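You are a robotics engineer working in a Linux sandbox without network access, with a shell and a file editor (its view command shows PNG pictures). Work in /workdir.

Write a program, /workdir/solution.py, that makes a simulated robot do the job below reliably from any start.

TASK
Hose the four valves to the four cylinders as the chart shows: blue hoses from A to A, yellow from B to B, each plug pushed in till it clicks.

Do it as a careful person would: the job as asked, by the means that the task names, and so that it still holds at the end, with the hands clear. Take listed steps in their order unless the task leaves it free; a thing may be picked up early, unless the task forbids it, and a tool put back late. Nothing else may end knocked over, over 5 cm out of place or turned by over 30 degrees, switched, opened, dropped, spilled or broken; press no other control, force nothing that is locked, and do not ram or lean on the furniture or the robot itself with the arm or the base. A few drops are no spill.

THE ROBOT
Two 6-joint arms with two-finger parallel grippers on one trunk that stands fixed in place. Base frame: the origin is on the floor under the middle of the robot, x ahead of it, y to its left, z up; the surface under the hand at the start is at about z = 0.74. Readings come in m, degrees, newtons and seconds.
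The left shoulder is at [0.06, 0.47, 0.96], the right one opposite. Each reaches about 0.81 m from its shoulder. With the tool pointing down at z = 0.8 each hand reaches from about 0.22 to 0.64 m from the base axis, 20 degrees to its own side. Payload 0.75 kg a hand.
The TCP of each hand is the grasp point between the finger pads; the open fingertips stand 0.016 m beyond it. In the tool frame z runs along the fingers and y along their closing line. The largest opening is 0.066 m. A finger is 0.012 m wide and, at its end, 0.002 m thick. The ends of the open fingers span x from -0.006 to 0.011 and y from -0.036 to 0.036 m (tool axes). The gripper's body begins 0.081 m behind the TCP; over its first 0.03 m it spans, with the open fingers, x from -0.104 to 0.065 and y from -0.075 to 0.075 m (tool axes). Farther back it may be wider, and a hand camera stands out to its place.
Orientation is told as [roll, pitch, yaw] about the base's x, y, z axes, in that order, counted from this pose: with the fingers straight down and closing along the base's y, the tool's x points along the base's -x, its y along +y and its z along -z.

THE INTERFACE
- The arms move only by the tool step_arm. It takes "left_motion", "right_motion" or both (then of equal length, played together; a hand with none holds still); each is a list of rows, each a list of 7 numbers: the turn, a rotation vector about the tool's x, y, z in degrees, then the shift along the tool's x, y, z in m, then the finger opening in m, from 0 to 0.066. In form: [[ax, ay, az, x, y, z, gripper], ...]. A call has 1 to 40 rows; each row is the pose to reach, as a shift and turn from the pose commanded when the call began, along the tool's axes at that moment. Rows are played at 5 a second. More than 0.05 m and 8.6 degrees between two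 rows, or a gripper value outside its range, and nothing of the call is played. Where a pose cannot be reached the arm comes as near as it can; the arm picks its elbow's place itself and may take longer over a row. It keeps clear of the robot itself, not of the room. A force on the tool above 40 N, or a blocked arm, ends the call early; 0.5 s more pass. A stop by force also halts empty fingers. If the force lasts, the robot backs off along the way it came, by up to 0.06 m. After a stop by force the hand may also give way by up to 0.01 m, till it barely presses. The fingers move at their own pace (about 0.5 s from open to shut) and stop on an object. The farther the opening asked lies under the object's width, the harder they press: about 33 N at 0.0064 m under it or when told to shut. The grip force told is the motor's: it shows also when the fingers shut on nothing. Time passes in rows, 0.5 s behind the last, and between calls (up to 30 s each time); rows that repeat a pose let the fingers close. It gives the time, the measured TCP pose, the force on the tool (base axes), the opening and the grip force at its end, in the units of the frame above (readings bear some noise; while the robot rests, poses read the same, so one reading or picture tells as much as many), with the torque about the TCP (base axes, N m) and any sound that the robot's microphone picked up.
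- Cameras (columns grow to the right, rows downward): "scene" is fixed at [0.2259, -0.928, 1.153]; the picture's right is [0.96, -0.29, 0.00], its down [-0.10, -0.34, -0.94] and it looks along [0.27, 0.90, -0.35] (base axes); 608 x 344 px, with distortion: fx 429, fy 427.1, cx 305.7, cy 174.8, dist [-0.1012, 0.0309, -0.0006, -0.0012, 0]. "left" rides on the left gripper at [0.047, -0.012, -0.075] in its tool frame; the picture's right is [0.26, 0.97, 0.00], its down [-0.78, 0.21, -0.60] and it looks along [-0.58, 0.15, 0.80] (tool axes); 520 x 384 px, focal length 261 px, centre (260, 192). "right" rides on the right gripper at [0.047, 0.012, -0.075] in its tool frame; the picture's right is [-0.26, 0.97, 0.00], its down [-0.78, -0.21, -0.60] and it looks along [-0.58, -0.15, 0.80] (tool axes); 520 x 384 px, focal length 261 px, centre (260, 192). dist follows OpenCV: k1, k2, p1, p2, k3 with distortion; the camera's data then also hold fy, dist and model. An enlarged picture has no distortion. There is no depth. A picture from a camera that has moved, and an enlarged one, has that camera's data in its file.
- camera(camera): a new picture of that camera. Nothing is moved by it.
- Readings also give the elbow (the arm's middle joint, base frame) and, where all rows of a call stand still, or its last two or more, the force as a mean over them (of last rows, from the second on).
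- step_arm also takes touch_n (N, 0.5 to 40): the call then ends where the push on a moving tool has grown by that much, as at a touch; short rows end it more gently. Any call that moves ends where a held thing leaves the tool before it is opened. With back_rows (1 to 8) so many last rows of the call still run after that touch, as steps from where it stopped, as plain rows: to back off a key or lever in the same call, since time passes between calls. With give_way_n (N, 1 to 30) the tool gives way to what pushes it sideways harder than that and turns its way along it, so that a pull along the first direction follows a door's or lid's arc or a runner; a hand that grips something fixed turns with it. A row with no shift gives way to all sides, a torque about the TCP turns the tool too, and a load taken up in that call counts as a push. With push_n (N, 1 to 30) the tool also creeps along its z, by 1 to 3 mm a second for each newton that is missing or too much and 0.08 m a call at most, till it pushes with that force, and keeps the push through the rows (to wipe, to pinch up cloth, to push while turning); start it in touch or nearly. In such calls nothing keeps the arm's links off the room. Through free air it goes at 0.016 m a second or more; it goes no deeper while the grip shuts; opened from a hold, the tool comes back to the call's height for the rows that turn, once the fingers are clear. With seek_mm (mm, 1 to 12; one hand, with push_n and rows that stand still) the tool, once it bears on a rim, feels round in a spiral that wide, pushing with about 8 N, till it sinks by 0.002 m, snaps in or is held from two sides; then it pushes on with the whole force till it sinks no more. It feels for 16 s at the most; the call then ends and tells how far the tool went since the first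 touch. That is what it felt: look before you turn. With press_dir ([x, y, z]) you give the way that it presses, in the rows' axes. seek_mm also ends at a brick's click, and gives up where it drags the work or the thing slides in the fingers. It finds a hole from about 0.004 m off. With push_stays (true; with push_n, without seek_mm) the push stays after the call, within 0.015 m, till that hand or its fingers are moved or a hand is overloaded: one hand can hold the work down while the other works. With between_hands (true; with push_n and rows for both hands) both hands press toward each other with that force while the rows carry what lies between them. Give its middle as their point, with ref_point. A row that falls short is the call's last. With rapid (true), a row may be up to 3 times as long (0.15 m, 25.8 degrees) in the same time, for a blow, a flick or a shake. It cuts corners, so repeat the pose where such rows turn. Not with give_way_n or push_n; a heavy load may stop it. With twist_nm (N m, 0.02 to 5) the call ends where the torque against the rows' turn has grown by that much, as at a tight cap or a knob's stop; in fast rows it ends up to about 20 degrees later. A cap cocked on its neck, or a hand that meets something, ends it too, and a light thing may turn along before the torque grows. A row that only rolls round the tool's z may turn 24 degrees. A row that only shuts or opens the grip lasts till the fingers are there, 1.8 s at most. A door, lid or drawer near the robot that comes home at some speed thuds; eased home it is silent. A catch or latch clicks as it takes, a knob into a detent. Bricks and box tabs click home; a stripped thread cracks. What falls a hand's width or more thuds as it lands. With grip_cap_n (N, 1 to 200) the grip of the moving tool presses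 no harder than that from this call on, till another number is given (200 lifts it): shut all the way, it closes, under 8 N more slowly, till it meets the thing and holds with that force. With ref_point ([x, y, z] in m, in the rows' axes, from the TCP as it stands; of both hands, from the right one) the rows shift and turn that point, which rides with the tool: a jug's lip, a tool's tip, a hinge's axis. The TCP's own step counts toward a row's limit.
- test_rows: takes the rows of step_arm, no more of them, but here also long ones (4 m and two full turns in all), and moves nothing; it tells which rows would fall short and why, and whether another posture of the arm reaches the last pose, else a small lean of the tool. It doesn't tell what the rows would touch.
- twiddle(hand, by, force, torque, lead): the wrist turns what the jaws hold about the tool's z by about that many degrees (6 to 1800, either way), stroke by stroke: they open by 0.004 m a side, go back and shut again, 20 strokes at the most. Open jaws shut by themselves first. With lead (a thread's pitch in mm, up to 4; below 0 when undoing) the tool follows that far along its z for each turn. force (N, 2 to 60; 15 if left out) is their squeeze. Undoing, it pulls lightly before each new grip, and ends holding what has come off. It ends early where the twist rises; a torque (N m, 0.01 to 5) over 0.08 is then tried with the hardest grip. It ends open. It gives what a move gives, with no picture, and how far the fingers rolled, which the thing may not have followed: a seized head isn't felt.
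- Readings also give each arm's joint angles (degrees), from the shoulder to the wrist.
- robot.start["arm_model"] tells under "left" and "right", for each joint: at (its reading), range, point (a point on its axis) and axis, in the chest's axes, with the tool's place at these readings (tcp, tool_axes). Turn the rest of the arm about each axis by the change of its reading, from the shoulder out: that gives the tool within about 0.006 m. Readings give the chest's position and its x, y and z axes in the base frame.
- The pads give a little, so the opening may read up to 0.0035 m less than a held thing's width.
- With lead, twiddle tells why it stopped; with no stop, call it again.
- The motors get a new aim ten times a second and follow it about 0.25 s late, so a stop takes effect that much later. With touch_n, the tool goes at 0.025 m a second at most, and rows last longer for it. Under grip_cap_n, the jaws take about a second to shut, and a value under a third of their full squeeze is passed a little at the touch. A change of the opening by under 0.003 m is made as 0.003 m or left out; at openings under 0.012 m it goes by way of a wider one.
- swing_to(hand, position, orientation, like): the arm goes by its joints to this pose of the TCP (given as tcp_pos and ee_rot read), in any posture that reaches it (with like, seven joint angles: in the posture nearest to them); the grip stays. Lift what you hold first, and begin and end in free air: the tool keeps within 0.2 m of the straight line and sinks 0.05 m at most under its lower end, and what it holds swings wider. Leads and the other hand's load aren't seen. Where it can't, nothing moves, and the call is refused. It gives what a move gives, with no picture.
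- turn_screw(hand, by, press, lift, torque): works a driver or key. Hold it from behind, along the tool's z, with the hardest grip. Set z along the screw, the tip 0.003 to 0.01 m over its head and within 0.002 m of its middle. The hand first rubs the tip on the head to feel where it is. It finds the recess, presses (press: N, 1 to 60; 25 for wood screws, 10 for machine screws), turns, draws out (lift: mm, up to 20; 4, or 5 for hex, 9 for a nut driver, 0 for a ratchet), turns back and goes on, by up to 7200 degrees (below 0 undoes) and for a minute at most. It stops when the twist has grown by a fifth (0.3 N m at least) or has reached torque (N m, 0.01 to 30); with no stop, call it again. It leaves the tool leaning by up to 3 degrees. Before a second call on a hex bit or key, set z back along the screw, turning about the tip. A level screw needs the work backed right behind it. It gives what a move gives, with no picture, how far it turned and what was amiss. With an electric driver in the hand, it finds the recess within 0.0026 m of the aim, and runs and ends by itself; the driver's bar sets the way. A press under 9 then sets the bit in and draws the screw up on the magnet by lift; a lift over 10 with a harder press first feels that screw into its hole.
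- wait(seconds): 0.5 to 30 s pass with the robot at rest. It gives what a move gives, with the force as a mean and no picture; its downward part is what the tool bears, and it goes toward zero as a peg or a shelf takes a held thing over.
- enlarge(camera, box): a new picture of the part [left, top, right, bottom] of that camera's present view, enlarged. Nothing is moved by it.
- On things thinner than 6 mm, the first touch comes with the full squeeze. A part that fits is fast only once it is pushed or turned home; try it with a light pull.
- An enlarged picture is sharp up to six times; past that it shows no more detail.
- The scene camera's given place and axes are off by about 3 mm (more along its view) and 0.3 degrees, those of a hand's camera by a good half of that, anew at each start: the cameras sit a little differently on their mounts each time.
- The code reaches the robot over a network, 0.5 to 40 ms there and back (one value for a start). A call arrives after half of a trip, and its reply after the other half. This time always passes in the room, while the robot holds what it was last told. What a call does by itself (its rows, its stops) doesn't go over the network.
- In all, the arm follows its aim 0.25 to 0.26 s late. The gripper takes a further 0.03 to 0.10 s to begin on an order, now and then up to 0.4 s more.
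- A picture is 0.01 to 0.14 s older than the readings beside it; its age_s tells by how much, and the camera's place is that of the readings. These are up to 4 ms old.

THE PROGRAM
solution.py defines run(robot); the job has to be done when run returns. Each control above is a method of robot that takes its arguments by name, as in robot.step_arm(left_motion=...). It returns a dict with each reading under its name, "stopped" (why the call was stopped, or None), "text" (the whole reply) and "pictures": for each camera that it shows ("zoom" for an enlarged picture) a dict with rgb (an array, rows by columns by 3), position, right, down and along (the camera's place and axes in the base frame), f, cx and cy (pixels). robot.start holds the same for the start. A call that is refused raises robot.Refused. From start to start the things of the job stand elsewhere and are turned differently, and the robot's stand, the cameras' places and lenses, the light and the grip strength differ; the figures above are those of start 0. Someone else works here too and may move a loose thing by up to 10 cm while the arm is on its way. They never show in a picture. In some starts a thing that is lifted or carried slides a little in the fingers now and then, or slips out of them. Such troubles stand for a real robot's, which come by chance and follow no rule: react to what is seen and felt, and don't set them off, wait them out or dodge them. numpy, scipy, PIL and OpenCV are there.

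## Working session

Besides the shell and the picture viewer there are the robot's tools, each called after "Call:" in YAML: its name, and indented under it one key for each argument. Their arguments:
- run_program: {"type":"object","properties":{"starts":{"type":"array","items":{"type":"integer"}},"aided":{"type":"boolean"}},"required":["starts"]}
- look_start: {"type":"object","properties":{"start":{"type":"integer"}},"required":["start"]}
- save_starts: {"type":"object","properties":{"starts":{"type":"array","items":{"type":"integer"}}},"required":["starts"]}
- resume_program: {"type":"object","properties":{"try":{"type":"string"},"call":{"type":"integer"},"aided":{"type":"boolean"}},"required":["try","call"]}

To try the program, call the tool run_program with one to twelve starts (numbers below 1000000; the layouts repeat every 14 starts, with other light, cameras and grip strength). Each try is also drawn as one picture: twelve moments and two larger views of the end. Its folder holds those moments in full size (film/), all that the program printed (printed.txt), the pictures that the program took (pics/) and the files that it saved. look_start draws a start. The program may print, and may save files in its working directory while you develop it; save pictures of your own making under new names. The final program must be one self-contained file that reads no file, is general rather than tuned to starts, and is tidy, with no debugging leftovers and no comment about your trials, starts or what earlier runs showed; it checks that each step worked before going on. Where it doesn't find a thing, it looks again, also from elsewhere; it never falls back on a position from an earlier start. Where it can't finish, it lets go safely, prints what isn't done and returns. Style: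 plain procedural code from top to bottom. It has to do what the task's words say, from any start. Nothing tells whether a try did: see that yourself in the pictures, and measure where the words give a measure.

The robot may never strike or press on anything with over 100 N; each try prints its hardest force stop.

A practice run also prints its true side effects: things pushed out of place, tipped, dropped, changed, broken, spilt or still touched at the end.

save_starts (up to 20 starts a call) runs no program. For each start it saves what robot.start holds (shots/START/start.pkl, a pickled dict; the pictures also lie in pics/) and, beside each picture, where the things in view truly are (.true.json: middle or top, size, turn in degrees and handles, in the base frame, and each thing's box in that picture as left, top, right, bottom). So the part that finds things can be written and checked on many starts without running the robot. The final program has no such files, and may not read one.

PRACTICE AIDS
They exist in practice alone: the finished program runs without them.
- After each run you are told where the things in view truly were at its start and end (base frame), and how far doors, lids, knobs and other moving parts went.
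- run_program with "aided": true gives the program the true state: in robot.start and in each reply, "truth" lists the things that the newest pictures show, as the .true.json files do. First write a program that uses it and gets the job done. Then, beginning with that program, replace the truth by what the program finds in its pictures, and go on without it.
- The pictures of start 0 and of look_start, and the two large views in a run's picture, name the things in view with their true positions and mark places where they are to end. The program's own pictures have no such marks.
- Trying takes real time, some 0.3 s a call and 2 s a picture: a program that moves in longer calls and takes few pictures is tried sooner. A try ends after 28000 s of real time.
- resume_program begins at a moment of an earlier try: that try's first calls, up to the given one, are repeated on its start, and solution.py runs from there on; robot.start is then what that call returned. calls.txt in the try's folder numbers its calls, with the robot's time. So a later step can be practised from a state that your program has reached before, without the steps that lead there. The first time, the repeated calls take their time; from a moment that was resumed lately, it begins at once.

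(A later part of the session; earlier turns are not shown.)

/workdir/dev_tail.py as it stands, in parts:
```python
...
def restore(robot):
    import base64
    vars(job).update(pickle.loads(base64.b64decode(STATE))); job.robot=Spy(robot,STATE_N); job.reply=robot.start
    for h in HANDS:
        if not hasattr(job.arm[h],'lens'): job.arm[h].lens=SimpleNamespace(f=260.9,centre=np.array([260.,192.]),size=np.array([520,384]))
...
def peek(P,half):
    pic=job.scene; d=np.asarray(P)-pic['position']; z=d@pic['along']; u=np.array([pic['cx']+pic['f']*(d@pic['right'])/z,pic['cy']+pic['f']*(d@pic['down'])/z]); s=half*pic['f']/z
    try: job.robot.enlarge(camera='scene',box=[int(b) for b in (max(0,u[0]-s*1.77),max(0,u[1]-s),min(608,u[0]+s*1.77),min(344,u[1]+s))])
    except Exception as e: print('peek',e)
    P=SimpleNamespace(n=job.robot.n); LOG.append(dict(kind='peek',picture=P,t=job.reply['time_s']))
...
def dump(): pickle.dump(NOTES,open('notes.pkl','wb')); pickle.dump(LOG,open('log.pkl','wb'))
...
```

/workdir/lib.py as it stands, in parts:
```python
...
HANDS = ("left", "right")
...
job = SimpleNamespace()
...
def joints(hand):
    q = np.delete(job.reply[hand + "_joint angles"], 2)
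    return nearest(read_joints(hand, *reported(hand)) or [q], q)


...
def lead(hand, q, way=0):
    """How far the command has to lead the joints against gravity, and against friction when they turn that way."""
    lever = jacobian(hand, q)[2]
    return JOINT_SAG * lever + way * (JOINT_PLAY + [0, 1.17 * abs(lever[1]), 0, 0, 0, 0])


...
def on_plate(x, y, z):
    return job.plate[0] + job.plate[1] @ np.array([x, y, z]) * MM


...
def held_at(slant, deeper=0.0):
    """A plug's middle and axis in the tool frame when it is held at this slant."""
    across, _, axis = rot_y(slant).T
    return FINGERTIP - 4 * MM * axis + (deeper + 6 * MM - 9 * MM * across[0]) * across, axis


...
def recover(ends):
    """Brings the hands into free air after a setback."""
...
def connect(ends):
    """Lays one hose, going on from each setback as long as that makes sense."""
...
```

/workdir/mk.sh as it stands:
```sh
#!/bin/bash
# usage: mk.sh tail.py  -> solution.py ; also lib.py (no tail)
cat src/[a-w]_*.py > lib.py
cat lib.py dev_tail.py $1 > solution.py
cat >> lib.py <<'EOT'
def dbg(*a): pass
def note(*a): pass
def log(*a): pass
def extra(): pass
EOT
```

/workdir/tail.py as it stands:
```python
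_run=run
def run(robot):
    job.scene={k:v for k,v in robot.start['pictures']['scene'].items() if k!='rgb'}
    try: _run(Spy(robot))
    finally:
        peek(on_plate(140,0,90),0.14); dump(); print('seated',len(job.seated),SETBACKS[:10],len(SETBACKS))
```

```bash
cd /workdir && cat res.sh; ls runs/032_start96/*.pkl; sed -n '234,240p' runs/032_start96/calls.txt; cat > tail_96.py <<'EOF'
def run(robot):
    job.scene={k:v for k,v in robot.start['pictures'].get('scene',{}).items() if k!='rgb'} or SCENE
    restore(robot); job.scene=getattr(job,'scene',None); job.robot.n=237
    for h in HANDS:
        job.arm[h].command=joints(h)+lead(h,joints(h)); job.arm[h].in_step=False
    job.arm['right'].opening=0; job.arm['right'].plug=held_at(48)
    ends=(('right', ('cylinder', 2, 'A'), 48), ('left', ('valve', 3, 'A'), 56))
    try:
        recover(ends)
        print(connect(ends))
    finally:
        peek(on_plate(140,0,90),0.14); dump(); print('seated',len(job.seated),SETBACKS[:10],len(SETBACKS))
EOF
sed -i '2d' tail_96.py; cat tail_96.py | head -4
```

```text
#!/bin/bash
# usage: res.sh tail.py RUN CALL  -> solution.py with the state of runs/RUN/state_CALL.pkl embedded
./mk.sh $1
echo "STATE_N=$3" >> solution.py
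echo "STATE='$(base64 -w0 runs/$2/state_$3.pkl)'" >> solution.py
runs/032_start96/log.pkl
runs/032_start96/notes.pkl
runs/032_start96/state_52.pkl
234 353.4 s enlarge
235 354.6 s wait
236 354.6 s enlarge
237 354.8 s enlarge
238 355.8 s step_arm
239 355.8 s enlarge
240 357.7 s step_arm
def run(robot):
    restore(robot); job.scene=getattr(job,'scene',None); job.robot.n=237
    for h in HANDS:
        job.arm[h].command=joints(h)+lead(h,joints(h)); job.arm[h].in_step=False
```

```bash
cd /workdir && ./res.sh tail_96.py 032_start96 52
```

```text
(no output)
```

Call:
resume_program:
  try: "032_start96"
  call: 237

```text
start 96: the program ran to its end; ended at 527 s after 117 calls; force stops 0; side effects: none; picture: runs/033_start96/film.png
truly, at the start (base frame, m): blue air hose middle [0.305, 0.241, 0.74]; blue hose plug middle [0.336, 0.143, 0.746], turned -148.0 degrees; blue hose plug middle [0.374, 0.166, 0.746], turned -149.0 degrees; blue air hose middle [0.421, 0.237, 0.743]; blue hose plug middle [0.419, 0.135, 0.746], turned 18.0 degrees; blue hose plug middle [0.462, 0.144, 0.746], turned 26.0 degrees; blue air hose middle [0.523, 0.257, 0.743]; blue hose plug middle [0.53, 0.155, 0.746], turned 23.0 degrees; blue hose plug middle [0.572, 0.168, 0.746], turned 30.0 degrees; blue air hose middle [0.653, 0.206, 0.743]; blue hose plug middle [0.645, 0.104, 0.746], turned 14.0 degrees; blue hose plug middle [0.688, 0.11, 0.746], turned 22.0 degrees; yellow air hose middle [0.367, -0.401, 0.743]; yellow hose plug middle [0.338, -0.302, 0.746], turned 7.0 degrees; yellow hose plug middle [0.382, -0.3, 0.746], turned -179.0 degrees; yellow air hose middle [0.496, -0.414, 0.744]
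truly, at the end (base frame, m): blue air hose middle [0.462, -0.386, 0.755]; blue hose plug middle [0.494, -0.289, 0.746], turned 111.0 degrees; blue hose plug middle [0.47, -0.361, 0.747], turned -32.0 degrees; blue air hose middle [0.511, -0.144, 0.892]; blue hose plug middle [0.448, -0.172, 0.805], turned 114.0 degrees; blue hose plug middle [0.522, -0.14, 0.806], turned 32.0 degrees; blue air hose middle [0.523, 0.257, 0.743]; blue hose plug middle [0.53, 0.155, 0.746], turned 23.0 degrees; blue hose plug middle [0.572, 0.168, 0.746], turned 30.0 degrees; blue air hose middle [0.653, 0.206, 0.743]; blue hose plug middle [0.645, 0.104, 0.746], turned 14.0 degrees; blue hose plug middle [0.688, 0.11, 0.746], turned 22.0 degrees; yellow air hose middle [0.367, -0.401, 0.743]; yellow hose plug middle [0.338, -0.302, 0.746], turned 7.0 degrees; yellow hose plug middle [0.382, -0.3, 0.746], turned -179.0 degrees; yellow air hose middle [0.496, -0.414, 0.744]
True
seated 2 [(372, 'no hanging plug shows'), (388, 'no hanging plug shows'), (406, 'no hanging plug shows'), (422, 'no hanging plug shows')] 4
```

```bash
cd /workdir && ./mk.sh tail.py
```

```text
(no output)
```

Call:
run_program:
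  starts: [102,103,104,105,106,107,108,109,110,111,112,113]

```text
start 102: the program ran to its end; ended at 807 s after 502 calls; force stops 0; side effects: none; picture: runs/034_start102/film.png
truly, at the start (base frame, m): blue air hose middle [0.256, 0.253, 0.743]; blue hose plug middle [0.265, 0.152, 0.746], turned 24.0 degrees; blue hose plug middle [0.307, 0.165, 0.746], turned 31.0 degrees; blue air hose middle [0.359, 0.231, 0.743]; blue hose plug middle [0.342, 0.13, 0.746], turned 10.0 degrees; blue hose plug middle [0.386, 0.132, 0.746], turned 18.0 degrees; blue air hose middle [0.441, 0.239, 0.743]; blue hose plug middle [0.42, 0.139, 0.746], turned 7.0 degrees; blue hose plug middle [0.464, 0.14, 0.746], turned 15.0 degrees; blue air hose middle [0.619, 0.188, 0.743]; blue hose plug middle [0.578, 0.094, 0.746], turned -5.0 degrees; blue hose plug middle [0.621, 0.086, 0.746], turned 3.0 degrees; yellow air hose middle [0.319, -0.477, 0.743]; yellow hose plug middle [0.319, -0.375, 0.746], turned -10.0 degrees; yellow hose plug middle [0.365, -0.384, 0.746], turned 162.0 degrees; yellow air hose middle [0.376, -0.413, 0.744]
truly, at the end (base frame, m): blue air hose middle [0.41, 0.0, 0.844]; blue hose plug middle [0.348, -0.028, 0.805], turned 53.0 degrees; blue hose plug middle [0.422, -0.06, 0.806], turned 72.0 degrees; blue air hose middle [0.395, -0.106, 0.859]; blue hose plug middle [0.348, -0.172, 0.805], turned 120.0 degrees; blue hose plug middle [0.422, -0.14, 0.806], turned 35.0 degrees; blue air hose middle [0.422, -0.145, 0.838]; blue hose plug middle [0.348, -0.124, 0.805], turned 137.0 degrees; blue hose plug middle [0.422, -0.22, 0.806], turned 32.0 degrees; blue air hose middle [0.417, -0.051, 0.822]; blue hose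 plug middle [0.422, 0.02, 0.806], turned 128.0 degrees; blue hose plug middle [0.348, -0.076, 0.805], turned 6.0 degrees; yellow air hose middle [0.405, -0.075, 0.836]; yellow hose plug middle [0.5, -0.06, 0.806], turned 72.0 degrees; yellow hose plug middle [0.302, -0.028, 0.805], turned 74.0 degrees; yellow air hose middle [0.419, -0.168, 0.843]
Done: all eight hoses are plugged in as the chart shows.
seated 16 [] 0

start 103: the program ran to its end; ended at 807 s after 501 calls; force stops 0; side effects: none; picture: runs/034_start103/film.png
truly, at the start (base frame, m): blue air hose middle [0.41, 0.31, 0.743]; blue hose plug middle [0.343, 0.233, 0.746], turned -20.0 degrees; blue hose plug middle [0.382, 0.212, 0.746], turned -18.0 degrees; blue air hose middle [0.491, 0.363, 0.745]; blue hose plug middle [0.444, 0.262, 0.746], turned 164.0 degrees; blue hose plug middle [0.488, 0.274, 0.746], turned 159.0 degrees; blue air hose middle [0.555, 0.33, 0.744]; blue hose plug middle [0.536, 0.237, 0.746], turned 4.0 degrees; blue hose plug middle [0.58, 0.224, 0.746], turned 4.0 degrees; blue air hose middle [0.705, 0.319, 0.743]; blue hose plug middle [0.658, 0.229, 0.746], turned -9.0 degrees; blue hose plug middle [0.7, 0.217, 0.746], turned -1.0 degrees; yellow air hose middle [0.401, -0.337, 0.744]; yellow hose plug middle [0.342, -0.249, 0.746], turned 23.0 degrees; yellow hose plug middle [0.384, -0.241, 0.746], turned 24.0 degrees; yellow air hose middle [0.458, -0.307, 0.745]
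truly, at the end (base frame, m): blue air hose middle [0.526, -0.057, 0.82]; blue hose plug middle [0.448, -0.072, 0.805], turned 108.0 degrees; blue hose plug middle [0.522, -0.039, 0.806], turned 31.0 degrees; blue air hose middle [0.5, -0.076, 0.822]; blue hose plug middle [0.448, -0.024, 0.805], turned 86.0 degrees; blue hose plug middle [0.522, -0.12, 0.806], turned 88.0 degrees; blue air hose middle [0.494, 0.081, 0.816]; blue hose plug middle [0.522, 0.04, 0.806], turned 160.0 degrees; blue hose plug middle [0.448, 0.072, 0.805], turned 93.0 degrees; blue air hose middle [0.523, 0.057, 0.825]; blue hose plug middle [0.522, 0.12, 0.806], turned -173.0 degrees; blue hose plug middle [0.448, 0.024, 0.805], turned 1.0 degrees; yellow air hose middle [0.507, 0.1, 0.864]; yellow hose plug middle [0.6, 0.04, 0.806], turned 130.0 degrees; yellow hose plug middle [0.402, 0.072, 0.805], turned 49.0 degrees; yellow air hose middle [0.508, 0.055, 0.857]
Done: all eight hoses are plugged in as the chart shows.
seated 16 [(686, "the fingers don't get down t")] 1

start 104: the program ran to its end; ended at 1031 s after 642 calls; force stops 1, the hardest at 40 N; side effects: none; picture: runs/034_start104/film.png
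truly, at the start (base frame, m): blue air hose middle [0.288, 0.324, 0.743]; blue hose plug middle [0.284, 0.222, 0.746], turned 25.0 degrees; blue hose plug middle [0.327, 0.23, 0.746], turned 24.0 degrees; blue air hose middle [0.45, 0.349, 0.744]; blue hose plug middle [0.389, 0.286, 0.746], turned 162.0 degrees; blue hose plug middle [0.434, 0.231, 0.746], turned 166.0 degrees; blue air hose middle [0.474, 0.344, 0.744]; blue hose plug middle [0.485, 0.242, 0.747], turned -29.0 degrees; blue hose plug middle [0.526, 0.258, 0.746], turned 18.0 degrees; blue air hose middle [0.651, 0.317, 0.743]; blue hose plug middle [0.624, 0.219, 0.746], turned 3.0 degrees; blue hose plug middle [0.668, 0.216, 0.746], turned 11.0 degrees; yellow air hose middle [0.382, -0.393, 0.744]; yellow hose plug middle [0.36, -0.291, 0.746], turned -1.0 degrees; yellow hose plug middle [0.398, -0.297, 0.747], turned -59.0 degrees; yellow air hose middle [0.402, -0.313, 0.743]
truly, at the end (base frame, m): blue air hose middle [0.458, 0.095, 0.821]; blue hose plug middle [0.398, 0.072, 0.805], turned 156.0 degrees; blue hose plug middle [0.472, 0.04, 0.806], turned 87.0 degrees; blue air hose middle [0.453, -0.061, 0.809]; blue hose plug middle [0.472, -0.04, 0.806], turned 130.0 degrees; blue hose plug middle [0.398, -0.072, 0.805], turned 90.0 degrees; blue air hose middle [0.465, 0.055, 0.822]; blue hose plug middle [0.472, 0.12, 0.806], turned 123.0 degrees; blue hose plug middle [0.398, 0.024, 0.805], turned 50.0 degrees; blue air hose middle [0.48, -0.041, 0.831]; blue hose plug middle [0.398, -0.024, 0.805], turned 180.0 degrees; blue hose plug middle [0.472, -0.12, 0.806], turned 8.0 degrees; yellow air hose middle [0.462, 0.047, 0.839]; yellow hose plug middle [0.353, 0.024, 0.805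], turned 38.0 degrees; yellow hose plug middle [0.55, 0.12, 0.806], turned 97.0 degrees; yellow air hose middle [0.443, 0.015, 0.85]
Done: all eight hoses are plugged in as the chart shows.
seated 16 [(453, ' the held thing left the too'), (739, "the fingers don't get down t"), (761, "the fingers don't get down t"), (810, "the fingers don't get down t"), (829, ' the force on the tool passe'), (850, "the fingers don't get down t"), (924, 'the plug keeps out of the fi'), (949, 'the plug keeps out of the fi')] 8

start 105: the program ran to its end; ended at 781 s after 502 calls; force stops 0; side effects: none; picture: runs/034_start105/film.png
truly, at the start (base frame, m): blue air hose middle [0.239, 0.26, 0.743]; blue hose plug middle [0.235, 0.158, 0.746], turned 16.0 degrees; blue hose plug middle [0.278, 0.166, 0.746], turned 24.0 degrees; blue air hose middle [0.393, 0.31, 0.745]; blue hose plug middle [0.351, 0.214, 0.746], turned 169.0 degrees; blue hose plug middle [0.396, 0.212, 0.746], turned 165.0 degrees; blue air hose middle [0.457, 0.279, 0.744]; blue hose plug middle [0.439, 0.185, 0.746], turned 4.0 degrees; blue hose plug middle [0.482, 0.174, 0.746], turned 2.0 degrees; blue air hose middle [0.556, 0.262, 0.743]; blue hose plug middle [0.538, 0.162, 0.746], turned 9.0 degrees; blue hose plug middle [0.582, 0.164, 0.746], turned 17.0 degrees; yellow air hose middle [0.295, -0.376, 0.744]; yellow hose plug middle [0.266, -0.272, 0.746], turned 6.0 degrees; yellow hose plug middle [0.312, -0.281, 0.746], turned 5.0 degrees; yellow air hose middle [0.344, -0.363, 0.744]
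truly, at the end (base frame, m): blue air hose middle [0.372, -0.064, 0.844]; blue hose plug middle [0.348, -0.122, 0.805], turned 47.0 degrees; blue hose plug middle [0.422, -0.09, 0.806], turned 143.0 degrees; blue air hose middle [0.41, 0.003, 0.818]; blue hose plug middle [0.348, 0.022, 0.805], turned 78.0 degrees; blue hose plug middle [0.422, -0.01, 0.806], turned 48.0 degrees; blue air hose middle [0.422, -0.093, 0.831]; blue hose plug middle [0.348, -0.074, 0.805], turned 145.0 degrees; blue hose plug middle [0.422, -0.17, 0.806], turned 39.0 degrees; blue air hose middle [0.416, 0.001, 0.827]; blue hose plug middle [0.422, 0.07, 0.806], turned 104.0 degrees; blue hose plug middle [0.348, -0.026, 0.805], turned 42.0 degrees; yellow air hose middle [0.401, -0.131, 0.856]; yellow hose plug middle [0.5, -0.17, 0.806], turned 71.0 degrees; yellow hose plug middle [0.302, -0.074, 0.805], turned 63.0 degrees; yellow air hose middle [0.415, 0.041, 0.834]
Done: all eight hoses are plugged in as the chart shows.
seated 16 [(411, "the plug doesn't go home; a ")] 1

start 106: the program ran to its end; ended at 808 s after 519 calls; force stops 1, the hardest at 40 N; side effects: none; picture: runs/034_start106/film.png
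truly, at the start (base frame, m): blue air hose middle [0.348, 0.274, 0.743]; blue hose plug middle [0.294, 0.188, 0.746], turned -13.0 degrees; blue hose plug middle [0.336, 0.173, 0.746], turned -5.0 degrees; blue air hose middle [0.433, 0.291, 0.743]; blue hose plug middle [0.396, 0.194, 0.746], turned 0.0 degrees; blue hose plug middle [0.439, 0.192, 0.746], turned -11.0 degrees; blue air hose middle [0.496, 0.287, 0.744]; blue hose plug middle [0.476, 0.196, 0.746], turned 2.0 degrees; blue hose plug middle [0.522, 0.18, 0.746], turned 7.0 degrees; blue air hose middle [0.573, 0.263, 0.743]; blue hose plug middle [0.591, 0.163, 0.746], turned 27.0 degrees; blue hose plug middle [0.631, 0.18, 0.746], turned 36.0 degrees; yellow air hose middle [0.328, -0.41, 0.743]; yellow hose plug middle [0.297, -0.313, 0.746], turned 10.0 degrees; yellow hose plug middle [0.341, -0.309, 0.746], turned -177.0 degrees; yellow air hose middle [0.408, -0.387, 0.743]
truly, at the end (base frame, m): blue air hose middle [0.444, -0.136, 0.814]; blue hose plug middle [0.472, -0.09, 0.806], turned 109.0 degrees; blue hose plug middle [0.398, -0.122, 0.805], turned 83.0 degrees; blue air hose middle [0.453, 0.046, 0.832]; blue hose plug middle [0.472, -0.01, 0.806], turned 156.0 degrees; blue hose plug middle [0.398, 0.022, 0.805], turned 94.0 degrees; blue air hose middle [0.47, -0.093, 0.836]; blue hose plug middle [0.398, -0.074, 0.805], turned 145.0 degrees; blue hose plug middle [0.472, -0.17, 0.806], turned 77.0 degrees; blue air hose middle [0.469, 0.008, 0.822]; blue hose plug middle [0.472, 0.07, 0.806], turned 163.0 degrees; blue hose plug middle [0.398, -0.026, 0.805], turned 39.0 degrees; yellow air hose middle [0.459, 0.048, 0.867]; yellow hose plug middle [0.55, -0.01, 0.806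], turned 89.0 degrees; yellow hose plug middle [0.352, 0.022, 0.805], turned 34.0 degrees; yellow air hose middle [0.466, -0.122, 0.846]
Done: all eight hoses are plugged in as the chart shows.
seated 16 [(389, "the plug doesn't go home; a "), (749, ' the force on the tool passe')] 2

start 107: the program ran to its end; ended at 762 s after 481 calls; force stops 0; side effects: none; picture: runs/034_start107/film.png
truly, at the start (base frame, m): blue air hose middle [0.269, 0.352, 0.743]; blue hose plug middle [0.24, 0.255, 0.746], turned 2.0 degrees; blue hose plug middle [0.284, 0.251, 0.746], turned 10.0 degrees; blue air hose middle [0.404, 0.407, 0.744]; blue hose plug middle [0.344, 0.323, 0.746], turned 156.0 degrees; blue hose plug middle [0.383, 0.308, 0.746], turned 160.0 degrees; blue air hose middle [0.404, 0.389, 0.747]; blue hose plug middle [0.444, 0.296, 0.747], turned 23.0 degrees; blue hose plug middle [0.475, 0.318, 0.746], turned 32.0 degrees; blue air hose middle [0.587, 0.36, 0.743]; blue hose plug middle [0.619, 0.263, 0.746], turned 20.0 degrees; yellow air hose middle [0.282, -0.288, 0.744]; yellow hose plug middle [0.232, -0.197, 0.746], turned 18.0 degrees; yellow hose plug middle [0.273, -0.19, 0.746], turned 18.0 degrees; yellow air hose middle [0.341, -0.272, 0.744]; yellow hose plug middle [0.323, -0.181, 0.746], turned 176.0 degrees
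truly, at the end (base frame, m): blue air hose middle [0.405, 0.154, 0.835]; blue hose plug middle [0.422, 0.09, 0.806], turned 56.0 degrees; blue hose plug middle [0.348, 0.122, 0.805], turned 104.0 degrees; blue air hose middle [0.429, 0.107, 0.838]; blue hose plug middle [0.422, 0.17, 0.806], turned 157.0 degrees; blue hose plug middle [0.348, 0.074, 0.805], turned 56.0 degrees; blue air hose middle [0.41, 0.002, 0.827]; blue hose plug middle [0.422, -0.07, 0.806], turned 145.0 degrees; blue hose plug middle [0.348, 0.026, 0.805], turned 55.0 degrees; blue air hose middle [0.396, -0.035, 0.819]; blue hose plug middle [0.422, 0.01, 0.806], turned 107.0 degrees; blue hose plug middle [0.348, -0.022, 0.805], turned 90.0 degrees; yellow air hose middle [0.388, -0.052, 0.849]; yellow hose plug middle [0.302, 0.026, 0.805], turned 25.0 degrees; yellow hose plug middle [0.5, -0.07, 0.806], turned 132.0 degrees; yellow air hose middle [0.413, 0.094, 0.841]
Done: all eight hoses are plugged in as the chart shows.
seated 16 [] 0

start 108: the program ran to its end; ended at 780 s after 496 calls; force stops 0; side effects: none; picture: runs/034_start108/film.png
truly, at the start (base frame, m): blue air hose middle [0.297, 0.389, 0.743]; blue hose plug middle [0.249, 0.3, 0.746], turned -10.0 degrees; blue hose plug middle [0.291, 0.288, 0.746], turned 59.0 degrees; blue air hose middle [0.366, 0.418, 0.743]; blue hose plug middle [0.34, 0.313, 0.746], turned 172.0 degrees; blue hose plug middle [0.381, 0.324, 0.746], turned -5.0 degrees; blue air hose middle [0.446, 0.379, 0.743]; blue hose plug middle [0.433, 0.278, 0.746], turned 9.0 degrees; blue hose plug middle [0.477, 0.282, 0.746], turned 6.0 degrees; blue air hose middle [0.57, 0.383, 0.743]; blue hose plug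 middle [0.534, 0.288, 0.746], turned -2.0 degrees; blue hose plug middle [0.577, 0.282, 0.746], turned 6.0 degrees; yellow air hose middle [0.297, -0.303, 0.744]; yellow hose plug middle [0.24, -0.22, 0.746], turned 22.0 degrees; yellow hose plug middle [0.273, -0.203, 0.746], turned 21.0 degrees; yellow air hose middle [0.335, -0.311, 0.744]
truly, at the end (base frame, m): blue air hose middle [0.398, 0.15, 0.819]; blue hose plug middle [0.422, 0.09, 0.806], turned 56.0 degrees; blue hose plug middle [0.348, 0.122, 0.805], turned 105.0 degrees; blue air hose middle [0.418, 0.12, 0.844]; blue hose plug middle [0.422, 0.17, 0.806], turned -173.0 degrees; blue hose plug middle [0.348, 0.074, 0.805], turned 66.0 degrees; blue air hose middle [0.387, 0.046, 0.85]; blue hose plug middle [0.348, -0.022, 0.805], turned 125.0 degrees; blue hose plug middle [0.422, 0.01, 0.806], turned 52.0 degrees; blue air hose middle [0.414, 0.008, 0.833]; blue hose plug middle [0.348, 0.026, 0.805], turned 159.0 degrees; blue hose plug middle [0.422, -0.07, 0.806], turned 90.0 degrees; yellow air hose middle [0.414, 0.091, 0.86]; yellow hose plug middle [0.5, 0.17, 0.806], turned -78.0 degrees; yellow hose plug middle [0.302, 0.074, 0.805], turned -142.0 degrees; yellow air hose middle [0.397, 0.072, 0.859]
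Done: all eight hoses are plugged in as the chart shows.
seated 16 [(255, ' the held thing left the too')] 1

start 109: the program ran to its end; ended at 1356 s after 770 calls; force stops 5, the hardest at 60 N; side effects: none; picture: runs/034_start109/film.png
truly, at the start (base frame, m): blue air hose middle [0.248, 0.381, 0.743]; blue hose plug middle [0.242, 0.279, 0.746], turned 16.0 degrees; blue hose plug middle [0.286, 0.286, 0.746], turned 24.0 degrees; blue air hose middle [0.384, 0.374, 0.744]; blue hose plug middle [0.352, 0.268, 0.746], turned 169.0 degrees; blue hose plug middle [0.396, 0.283, 0.746], turned 171.0 degrees; blue air hose middle [0.45, 0.364, 0.743]; blue hose plug middle [0.428, 0.264, 0.746], turned 177.0 degrees; blue hose plug middle [0.472, 0.264, 0.746], turned 13.0 degrees; blue air hose middle [0.573, 0.351, 0.743]; blue hose plug middle [0.585, 0.25, 0.746], turned 26.0 degrees; blue hose plug middle [0.627, 0.265, 0.746], turned 33.0 degrees; yellow air hose middle [0.262, -0.247, 0.743]; yellow hose plug middle [0.243, -0.147, 0.746], turned 2.0 degrees; yellow hose plug middle [0.287, -0.148, 0.746], turned 176.0 degrees; yellow air hose middle [0.36, -0.286, 0.744]
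truly, at the end (base frame, m): blue air hose middle [0.406, 0.154, 0.833]; blue hose plug middle [0.422, 0.09, 0.806], turned 55.0 degrees; blue hose plug middle [0.348, 0.122, 0.806], turned 106.0 degrees; blue air hose middle [0.407, 0.108, 0.832]; blue hose plug middle [0.422, 0.17, 0.806], turned 146.0 degrees; blue hose plug middle [0.348, 0.074, 0.805], turned 108.0 degrees; blue air hose middle [0.378, 0.027, 0.819]; blue hose plug middle [0.348, -0.022, 0.805], turned 125.0 degrees; blue hose plug middle [0.422, 0.01, 0.806], turned 98.0 degrees; blue air hose middle [0.418, -0.01, 0.81]; blue hose plug middle [0.348, 0.026, 0.805], turned 153.0 degrees; blue hose plug middle [0.422, -0.071, 0.806], turned 90.0 degrees; yellow air hose middle [0.408, 0.123, 0.887]; yellow hose plug middle [0.5, 0.17, 0.806], turned 96.0 degrees; yellow hose plug middle [0.303, 0.074, 0.805], turned 45.0 degrees; yellow air hose middle [0.389, -0.045, 0.805]
Stopped: a hose can't be plugged in.
Not done: yellow hose from valve 1 to cylinder 2 (counted from the left)
seated 14 [(653, 'the plug keeps out of the fi'), (676, 'the plug keeps out of the fi'), (738, 'the plug keeps out of the fi'), (775, ' the force on the tool passe'), (795, "the plug isn't where it was"), (849, "the fingers don't get down t"), (985, "the fingers don't get down t"), (1009, ' the force on the tool passe'), (1030, "the plug isn't where it was"), (1080, "the fingers don't get down t")] 18

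start 110: the program ran to its end; ended at 815 s after 520 calls; force stops 1, the hardest at 47 N; side effects: none; picture: runs/034_start110/film.png
truly, at the start (base frame, m): blue air hose middle [0.305, 0.241, 0.74]; blue hose plug middle [0.336, 0.143, 0.746], turned -148.0 degrees; blue hose plug middle [0.374, 0.166, 0.746], turned -149.0 degrees; blue air hose middle [0.421, 0.237, 0.743]; blue hose plug middle [0.419, 0.135, 0.746], turned 18.0 degrees; blue hose plug middle [0.462, 0.144, 0.746], turned 26.0 degrees; blue air hose middle [0.523, 0.257, 0.743]; blue hose plug middle [0.53, 0.155, 0.746], turned 23.0 degrees; blue hose plug middle [0.572, 0.168, 0.746], turned 30.0 degrees; blue air hose middle [0.653, 0.206, 0.743]; blue hose plug middle [0.645, 0.104, 0.746], turned 14.0 degrees; blue hose plug middle [0.688, 0.11, 0.746], turned 22.0 degrees; yellow air hose middle [0.367, -0.401, 0.743]; yellow hose plug middle [0.338, -0.302, 0.746], turned 7.0 degrees; yellow hose plug middle [0.382, -0.3, 0.746], turned -179.0 degrees; yellow air hose middle [0.496, -0.414, 0.744]
truly, at the end (base frame, m): blue air hose middle [0.483, -0.11, 0.828]; blue hose plug middle [0.448, -0.172, 0.805], turned 113.0 degrees; blue hose plug middle [0.522, -0.14, 0.806], turned 35.0 degrees; blue air hose middle [0.515, -0.145, 0.827]; blue hose plug middle [0.448, -0.124, 0.805], turned 137.0 degrees; blue hose plug middle [0.522, -0.22, 0.806], turned 78.0 degrees; blue air hose middle [0.509, -0.01, 0.834]; blue hose plug middle [0.448, -0.076, 0.805], turned 148.0 degrees; blue hose plug middle [0.522, 0.02, 0.806], turned 43.0 degrees; blue air hose middle [0.493, -0.084, 0.863]; blue hose plug middle [0.522, -0.06, 0.806], turned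 132.0 degrees; blue hose plug middle [0.448, -0.028, 0.805], turned -1.0 degrees; yellow air hose middle [0.511, -0.057, 0.859]; yellow hose plug middle [0.6, -0.06, 0.806], turned 79.0 degrees; yellow hose plug middle [0.402, -0.028, 0.805], turned 75.0 degrees; yellow air hose middle [0.516, -0.172, 0.845]
Done: all eight hoses are plugged in as the chart shows.
seated 16 [(512, ' the force on the tool passe')] 1

start 111: the program ran to its end; ended at 808 s after 515 calls; force stops 0; side effects: none; picture: runs/034_start111/film.png
truly, at the start (base frame, m): blue air hose middle [0.292, 0.245, 0.743]; blue hose plug middle [0.282, 0.143, 0.746], turned 11.0 degrees; blue hose plug middle [0.326, 0.148, 0.746], turned 45.0 degrees; blue air hose middle [0.36, 0.281, 0.743]; blue hose plug middle [0.387, 0.183, 0.746], turned 35.0 degrees; blue hose plug middle [0.426, 0.203, 0.746], turned 75.0 degrees; blue air hose middle [0.472, 0.277, 0.743]; blue hose plug middle [0.469, 0.175, 0.746], turned 17.0 degrees; blue hose plug middle [0.512, 0.183, 0.746], turned 25.0 degrees; blue air hose middle [0.614, 0.277, 0.743]; blue hose plug middle [0.567, 0.188, 0.746], turned -9.0 degrees; blue hose plug middle [0.609, 0.176, 0.746], turned -1.0 degrees; yellow air hose middle [0.315, -0.348, 0.743]; yellow hose plug middle [0.297, -0.247, 0.746], turned 2.0 degrees; yellow hose plug middle [0.341, -0.249, 0.746], turned 175.0 degrees; yellow air hose middle [0.402, -0.362, 0.743]
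truly, at the end (base frame, m): blue air hose middle [0.453, -0.104, 0.805]; blue hose plug middle [0.472, -0.09, 0.806], turned 140.0 degrees; blue hose plug middle [0.398, -0.122, 0.805], turned 91.0 degrees; blue air hose middle [0.417, -0.017, 0.818]; blue hose plug middle [0.472, -0.01, 0.806], turned 108.0 degrees; blue hose plug middle [0.398, 0.022, 0.805], turned 101.0 degrees; blue air hose middle [0.474, -0.097, 0.835]; blue hose plug middle [0.398, -0.074, 0.805], turned 143.0 degrees; blue hose plug middle [0.472, -0.17, 0.806], turned 79.0 degrees; blue air hose middle [0.469, 0.016, 0.821]; blue hose plug middle [0.472, 0.07, 0.806], turned 158.0 degrees; blue hose plug middle [0.398, -0.026, 0.805], turned 41.0 degrees; yellow air hose middle [0.446, -0.031, 0.856]; yellow hose plug middle [0.352, 0.022, 0.805], turned 31.0 degrees; yellow hose plug middle [0.55, -0.01, 0.806], turned 125.0 degrees; yellow air hose middle [0.467, -0.117, 0.841]
Done: all eight hoses are plugged in as the chart shows.
seated 16 [] 0

start 112: the program ran to its end; ended at 786 s after 499 calls; force stops 0; side effects: none; picture: runs/034_start112/film.png
truly, at the start (base frame, m): blue air hose middle [0.386, 0.311, 0.743]; blue hose plug middle [0.362, 0.211, 0.746], turned 5.0 degrees; blue hose plug middle [0.406, 0.211, 0.746], turned 13.0 degrees; blue air hose middle [0.473, 0.282, 0.743]; blue hose plug middle [0.441, 0.186, 0.746], turned 0.0 degrees; blue hose plug middle [0.484, 0.181, 0.746], turned 8.0 degrees; blue air hose middle [0.578, 0.277, 0.744]; blue hose plug middle [0.536, 0.183, 0.746], turned 169.0 degrees; blue hose plug middle [0.577, 0.176, 0.746], turned 167.0 degrees; blue air hose middle [0.631, 0.24, 0.744]; blue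 hose plug middle [0.62, 0.135, 0.746], turned 4.0 degrees; blue hose plug middle [0.66, 0.147, 0.746], turned 0.0 degrees; yellow air hose middle [0.381, -0.386, 0.743]; yellow hose plug middle [0.357, -0.287, 0.746], turned 5.0 degrees; yellow hose plug middle [0.401, -0.286, 0.746], turned 178.0 degrees; yellow air hose middle [0.477, -0.366, 0.743]
truly, at the end (base frame, m): blue air hose middle [0.467, -0.059, 0.824]; blue hose plug middle [0.522, -0.09, 0.806], turned 87.0 degrees; blue hose plug middle [0.448, -0.122, 0.805], turned 135.0 degrees; blue air hose middle [0.516, -0.093, 0.828]; blue hose plug middle [0.448, -0.074, 0.805], turned 146.0 degrees; blue hose plug middle [0.522, -0.17, 0.806], turned 74.0 degrees; blue air hose middle [0.474, -0.033, 0.836]; blue hose plug middle [0.522, -0.01, 0.806], turned 109.0 degrees; blue hose plug middle [0.448, 0.022, 0.805], turned 45.0 degrees; blue air hose middle [0.512, -0.002, 0.86]; blue hose plug middle [0.448, -0.026, 0.805], turned 43.0 degrees; blue hose plug middle [0.522, 0.07, 0.806], turned 115.0 degrees; yellow air hose middle [0.521, 0.036, 0.833]; yellow hose plug middle [0.402, 0.021, 0.805], turned 82.0 degrees; yellow hose plug middle [0.6, -0.01, 0.806], turned 21.0 degrees; yellow air hose middle [0.519, -0.117, 0.84]
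Done: all eight hoses are plugged in as the chart shows.
seated 16 [] 0

start 113: the program ran to its end; ended at 913 s after 603 calls; force stops 0; side effects: none; picture: runs/034_start113/film.png
truly, at the start (base frame, m): blue air hose middle [0.262, 0.3, 0.743]; blue hose plug middle [0.236, 0.202, 0.746], turned 4.0 degrees; blue hose plug middle [0.28, 0.199, 0.746], turned 11.0 degrees; blue air hose middle [0.372, 0.301, 0.745]; blue hose plug middle [0.346, 0.204, 0.746], turned 174.0 degrees; blue hose plug middle [0.382, 0.2, 0.746], turned 177.0 degrees; blue air hose middle [0.43, 0.268, 0.744]; blue hose plug middle [0.432, 0.171, 0.746], turned 16.0 degrees; blue hose plug middle [0.468, 0.172, 0.746], turned 13.0 degrees; blue air hose middle [0.525, 0.277, 0.743]; blue hose plug middle [0.545, 0.176, 0.746], turned 24.0 degrees; blue hose plug middle [0.584, 0.196, 0.746], turned 25.0 degrees; yellow air hose middle [0.269, -0.368, 0.743]; yellow hose plug middle [0.26, -0.267, 0.746], turned -3.0 degrees; yellow hose plug middle [0.304, -0.272, 0.746], turned 170.0 degrees; yellow air hose middle [0.348, -0.391, 0.743]
truly, at the end (base frame, m): blue air hose middle [0.411, 0.002, 0.823]; blue hose plug middle [0.422, 0.07, 0.806], turned 83.0 degrees; blue hose plug middle [0.348, -0.026, 0.805], turned 44.0 degrees; blue air hose middle [0.413, 0.038, 0.82]; blue hose plug middle [0.348, 0.022, 0.805], turned 129.0 degrees; blue hose plug middle [0.422, -0.01, 0.806], turned 49.0 degrees; blue air hose middle [0.402, -0.105, 0.804]; blue hose plug middle [0.422, -0.09, 0.806], turned 122.0 degrees; blue hose plug middle [0.348, -0.122, 0.805], turned 46.0 degrees; blue air hose middle [0.426, -0.096, 0.832]; blue hose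 plug middle [0.348, -0.074, 0.805], turned 146.0 degrees; blue hose plug middle [0.422, -0.17, 0.806], turned 28.0 degrees; yellow air hose middle [0.413, 0.043, 0.826]; yellow hose plug middle [0.302, 0.022, 0.805], turned 106.0 degrees; yellow hose plug middle [0.5, -0.01, 0.806], turned 66.0 degrees; yellow air hose middle [0.416, -0.113, 0.83]
Done: all eight hoses are plugged in as the chart shows.
seated 16 [(276, 'the plug keeps out of the fi')] 1
```

```bash
cd /workdir; awk '$2>560' runs/034_start109/dev.log | grep -v "upright\|  off\|push\| try \|hole\|held\|hangs" | cut -c1-175 | head -120
```

```text
365 573.4 SEAT ('cylinder', 3, 'B') snap [ 0.6 -0.1 10.7] True
368 581.8 plug_in right ('valve', 2, 'B') 1.5076893204005548 25 ('slant 46', array([-0.6,  0.2, -0.2]))
378 595.5 SEAT ('valve', 2, 'B') snap [ 0.6  0.3 10.5] True
381 603.2 HOSE (('left', ('cylinder', 2, 'B'), 48), ('right', ('valve', 3, 'B'), 48))
383 607.6   plug [ 0.405 -0.172  0.747] -146 0.37 0.57 0.86
383 607.6   plug [ 0.428 -0.152  0.747] 32 0.85 0.86 -1.0
383 607.6   plug [ 0.447 -0.173  0.747] 4 0.94 0.92 1.0
383 607.6   plug [ 0.528 -0.203  0.747] 69 0.74 0.96 0.0
383 607.6   plug [ 0.569 -0.219  0.747] 68 0.74 0.81 0.0
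386 619.4 pick right (1, 48, -10, -8) 0.9 0.8 [ 0.   1.6 -0.3] [0.8689 0.4949 0.01  ]
388 622.6 at plug [0.1 0.7 1.1]
389 624.0 closed right 0.0109 ('slant 50', array([-0.6,  0. , -0.3]))
412 653.3 SETBACK the plug keeps out of the fingers
434 675.7 SETBACK the plug keeps out of the fingers
459 702.2 closed left 0.0117 ('slant 51', array([1. , 0. , 0.7]))
461 709.2 ILL HELD ['left'] [('slant 42', array([ 6.2,  0. , -1.2]))]
484 738.1 SETBACK the plug keeps out of the fingers
496 763.8   plug [ 0.386 -0.179  0.747] -109 0.82 0.75 0.97
496 763.8   plug [ 0.437 -0.092  0.747] -45 0.86 0.82 0.89
496 763.8   plug [ 0.529 -0.203  0.747] 68 0.73 0.99 0.0
496 763.8   plug [ 0.569 -0.219  0.747] 69 0.74 0.86 0.0
498 771.3 pick right (1, 48, 10, 8) 0.78 0.57 [-1.2  2.  -0.9] [-0.3301 -0.9438  0.0183]
500 774.7 TEXT ['stopped in row 4 (right hand): the force on the tool passed its limit at 40 N (the readings are from after the stop); the commanded pose is now the measured o
500 774.7 SETBACK stopped in row 4 (right hand): the force on the tool passed its limit at 40 N (the readings are from after the stop); the commanded pose is now the measured 
507 786.5   plug [ 0.386 -0.179  0.747] -109 0.83 0.76 0.99
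507 786.5   plug [ 0.437 -0.092  0.747] -44 0.83 0.82 0.91
507 786.5   plug [ 0.528 -0.203  0.747] 68 0.74 0.91 0.0
507 786.5   plug [ 0.569 -0.219  0.747] 68 0.75 0.81 0.0
509 795.4 pick right (1, 48, 0, 0) 0.39 0.19 [ 6.4 -5.9  0. ] [ 0.7431 -0.6692  0.0062]
509 795.4 SETBACK the plug isn't where it was
515 808.5   plug [ 0.385 -0.179  0.747] -109 0.82 0.72 0.98
515 808.5   plug [ 0.438 -0.099  0.747] -40 0.91 0.94 0.98
515 808.5   plug [ 0.528 -0.203  0.747] 69 0.74 0.89 0.0
515 808.5   plug [ 0.569 -0.219  0.747] 68 0.74 0.84 0.0
517 815.3 pick right (1, 90, 0, 0) 0.87 0.87 [-0.6  1.9 -1.7] [-0.3063 -0.9516 -0.0266]
519 818.5 at plug [-0.5 -0.1  0.8]
520 819.8 closed right 0.0109 ('slant 88', array([ 0.8,  0. , -0.5]))
521 821.4 lay out [ 0.4125 -0.2046  0.7538] -47.84124943715582
527 836.2   plug [ 0.409 -0.209  0.747] -93 0.93 0.85 0.98
527 836.2   plug [ 0.44  -0.094  0.747] -35 0.95 0.93 0.97
527 836.2   plug [ 0.528 -0.203  0.747] 68 0.71 0.91 -0.13
527 836.2   plug [ 0.569 -0.219  0.747] 68 0.74 0.93 -0.06
529 843.9 pick right (1, 48, 0, 0) 0.89 0.77 [-0.8  1.1 -0.5] [-0.0094 -0.9997 -0.0245]
531 847.3 at plug [-3.1 10.7  7.2]
532 848.6 SETBACK the fingers don't get down to the plug
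538 860.1   plug [ 0.408 -0.209  0.747] -93 0.92 0.85 0.98
538 860.1   plug [ 0.439 -0.094  0.747] -35 0.92 0.94 0.99
538 860.1   plug [ 0.528 -0.203  0.747] 69 0.73 0.93 -0.0
538 860.1   plug [ 0.569 -0.219  0.747] 69 0.75 0.88 0.0
540 867.5 pick right (1, 90, 0, 0) 0.88 0.93 [-0.5  1.1 -1.4] [-0.0131 -0.9994 -0.0305]
542 870.6 at plug [-1.2  0.6  0.8]
543 872.0 closed right 0.0113 ('slant 88', array([0.9, 0. , 0.4]))
544 873.5 lay out [ 0.408  -0.2048  0.754 ] -90.7497323068002
550 886.5   plug [ 0.407 -0.21   0.747] -94 0.89 0.76 0.99
550 886.5   plug [ 0.44  -0.093  0.747] -33 0.91 0.88 0.99
550 886.5   plug [ 0.528 -0.203  0.747] 68 0.72 0.91 -0.18
550 886.5   plug [ 0.569 -0.219  0.747] 68 0.73 0.89 -0.15
552 890.3 pick right (1, 48, 0, 0) 0.89 0.73 [ 0.9  1.1 -1.2] [ 0.3608  0.9327 -0.0026]
554 893.5 at plug [ 0.3 -0.1  1.3]
555 894.8 closed right 0.0113 ('slant 48', array([ 0.2,  0. , -0. ]))
569 915.0 closed left 0.0109 ('slant 50', array([0.7, 0. , 0.2]))
571 921.8 plug_in left ('cylinder', 2, 'B') 1.921442241773911 -90 ('slant 49', array([ 2. , -0.9, -0.1]))
582 935.5 SEAT ('cylinder', 2, 'B') snap [ 0.4  0.1 10.6] True
585 943.1 plug_in right ('valve', 3, 'B') 0.5550825490973036 85 ('slant 46', array([-1. ,  0.3,  0.5]))
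600 961.3 SEAT ('valve', 3, 'B') snap [-0.7 -2.3 10.5] True
603 968.6 HOSE (('left', ('valve', 0, 'B'), 48), ('right', ('cylinder', 1, 'B'), 48))
605 973.0   plug [ 0.407 -0.21   0.747] -94 0.91 0.82 0.98
605 973.0   plug [ 0.44  -0.094  0.747] -33 0.91 0.93 0.99
607 980.4 pick right (1, 48, 0, 0) 0.88 0.78 [-0.5  1.8 -0.7] [-0.027  -0.9994 -0.0239]
609 983.8 at plug [-3.3 11.7  7.1]
610 985.1 SETBACK the fingers don't get down to the plug
616 996.8   plug [ 0.407 -0.21   0.747] -94 0.93 0.82 0.97
616 996.8   plug [ 0.44  -0.094  0.747] -36 0.91 0.87 0.98
618 1005.1 pick right (1, 90, 0, 0) 0.87 0.56 [-2.1 -3.8  1.2] [ 0.9024 -0.4306 -0.0172]
620 1008.6 TEXT ['stopped in row 5 (right hand): the force on the tool passed its limit at 40 N (the readings are from after the stop); the commanded pose is now the measured 
620 1008.6 SETBACK stopped in row 5 (right hand): the force on the tool passed its limit at 40 N (the readings are from after the stop); the commanded pose is now the measured
627 1021.1   plug [ 0.407 -0.209  0.747] -94 0.9 0.85 0.96
627 1021.1   plug [ 0.443 -0.09   0.747] -27 0.83 0.93 0.99
629 1029.9 pick right (1, 48, 0, 0) 0.09 0.09 [ 3.2 -0.1  0. ] [ 0.8145 -0.5802  0.0004]
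629 1029.9 SETBACK the plug isn't where it was
635 1043.0   plug [ 0.407 -0.21   0.747] -94 0.91 0.87 0.98
635 1043.0   plug [ 0.443 -0.091  0.747] -30 0.83 0.93 0.98
637 1049.9 pick right (1, 90, 0, 0) 0.87 0.94 [-0.5  1.2 -1.9] [-0.0303 -0.9992 -0.0249]
639 1053.0 at plug [ 0.2 -0.9  1. ]
640 1054.4 closed right 0.0113 ('slant 88', array([ 0.6,  0. , -1.1]))
641 1055.9 lay out [ 0.4066 -0.2053  0.7536] -91.7367638121457
647 1068.0   plug [ 0.405 -0.21   0.747] -94 0.91 0.85 0.98
647 1068.0   plug [ 0.442 -0.09   0.747] -31 0.84 0.91 0.98
649 1075.3 pick right (1, 48, 0, 0) 0.87 0.78 [-0.8  1.4 -0.5] [-0.0314 -0.9991 -0.0296]
651 1078.7 at plug [-4.  10.6  5.2]
652 1080.0 SETBACK the fingers don't get down to the plug
658 1091.7   plug [ 0.405 -0.21   0.747] -94 0.88 0.84 0.97
658 1091.7   plug [ 0.441 -0.09   0.747] -27 0.79 0.85 0.99
660 1100.3 pick right (1, 90, 0, 0) 0.77 0.59 [-3.5 -4.   0.9] [ 0.9531 -0.302  -0.0218]
662 1103.7 at plug [ 8.2 -0.8 27.9]
663 1104.5 TEXT ['stopped in row 1 (right hand): the force on the tool passed its limit at 59 N (the readings are from after the stop); the commanded pose is now the measured 
663 1104.5 SETBACK stopped in row 1 (right hand): the force on the tool passed its limit at 59 N (the readings are from after the stop); the commanded pose is now the measured
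670 1117.1   plug [ 0.405 -0.21   0.747] -95 0.91 0.79 0.97
670 1117.1   plug [ 0.442 -0.089  0.747] -28 0.82 0.91 0.99
672 1125.9 pick right (1, 48, 0, 0) 0.2 0.16 [ 1.9 -5.8 -0. ] [ 0.9116 -0.411  -0.0013]
672 1125.9 SETBACK the plug isn't where it was
677 1138.9   plug [ 0.405 -0.211  0.747] -94 0.9 0.81 0.97
677 1138.9   plug [ 0.443 -0.089  0.747] -22 0.83 0.85 1.0
679 1145.7 pick right (1, 90, 0, 0) 0.87 0.97 [-0.2  1.2 -1.7] [-0.0333 -0.9991 -0.0266]
681 1148.9 at plug [0.  0.7 1.2]
682 1150.2 closed right 0.0113 ('slant 88', array([0.5, 0. , 0.5]))
683 1151.8 lay out [ 0.4049 -0.2063  0.7538] -91.90724552231026
689 1164.1   plug [ 0.404 -0.212  0.747] -95 0.89 0.81 0.98
689 1164.1   plug [ 0.441 -0.089  0.747] -30 0.82 0.91 0.99
691 1171.3 pick right (1, 48, 0, 0) 0.88 0.77 [-0.5  1.5 -0.6] [-0.044  -0.9987 -0.0256]
693 1174.7 at plug [-3.8 11.6  5.9]
694 1176.0 SETBACK the fingers don't get down to the plug
699 1188.1   plug [ 0.404 -0.212  0.747] -95 0.9 0.76 0.97
699 1188.1   plug [ 0.441 -0.089  0.747] -29 0.8 0.91 0.99
701 1196.4 pick right (1, 90, 0, 0) 0.81 0.54 [-3.5 -4.2  1.1] [ 0.9574 -0.2881 -0.0186]
703 1199.9 TEXT ['stopped in row 5 (right hand): the force on the tool passed its limit at 40 N (the readings are from after the stop); the commanded pose is now the measured 
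703 1199.9 SETBACK stopped in row 5 (right hand): the force on the tool passed its limit at 40 N (the readings are from after the stop); the commanded pose is now the measured
709 1212.5   plug [ 0.404 -0.212  0.747] -95 0.9 0.81 0.97
709 1212.5   plug [ 0.442 -0.088  0.747] -24 0.85 0.93 0.99
711 1221.2 pick right (1, 48, 0, 0) 0.43 0.27 [ 3.8  0.1 -0. ] [ 0.9684 -0.2486 -0.0201]
```

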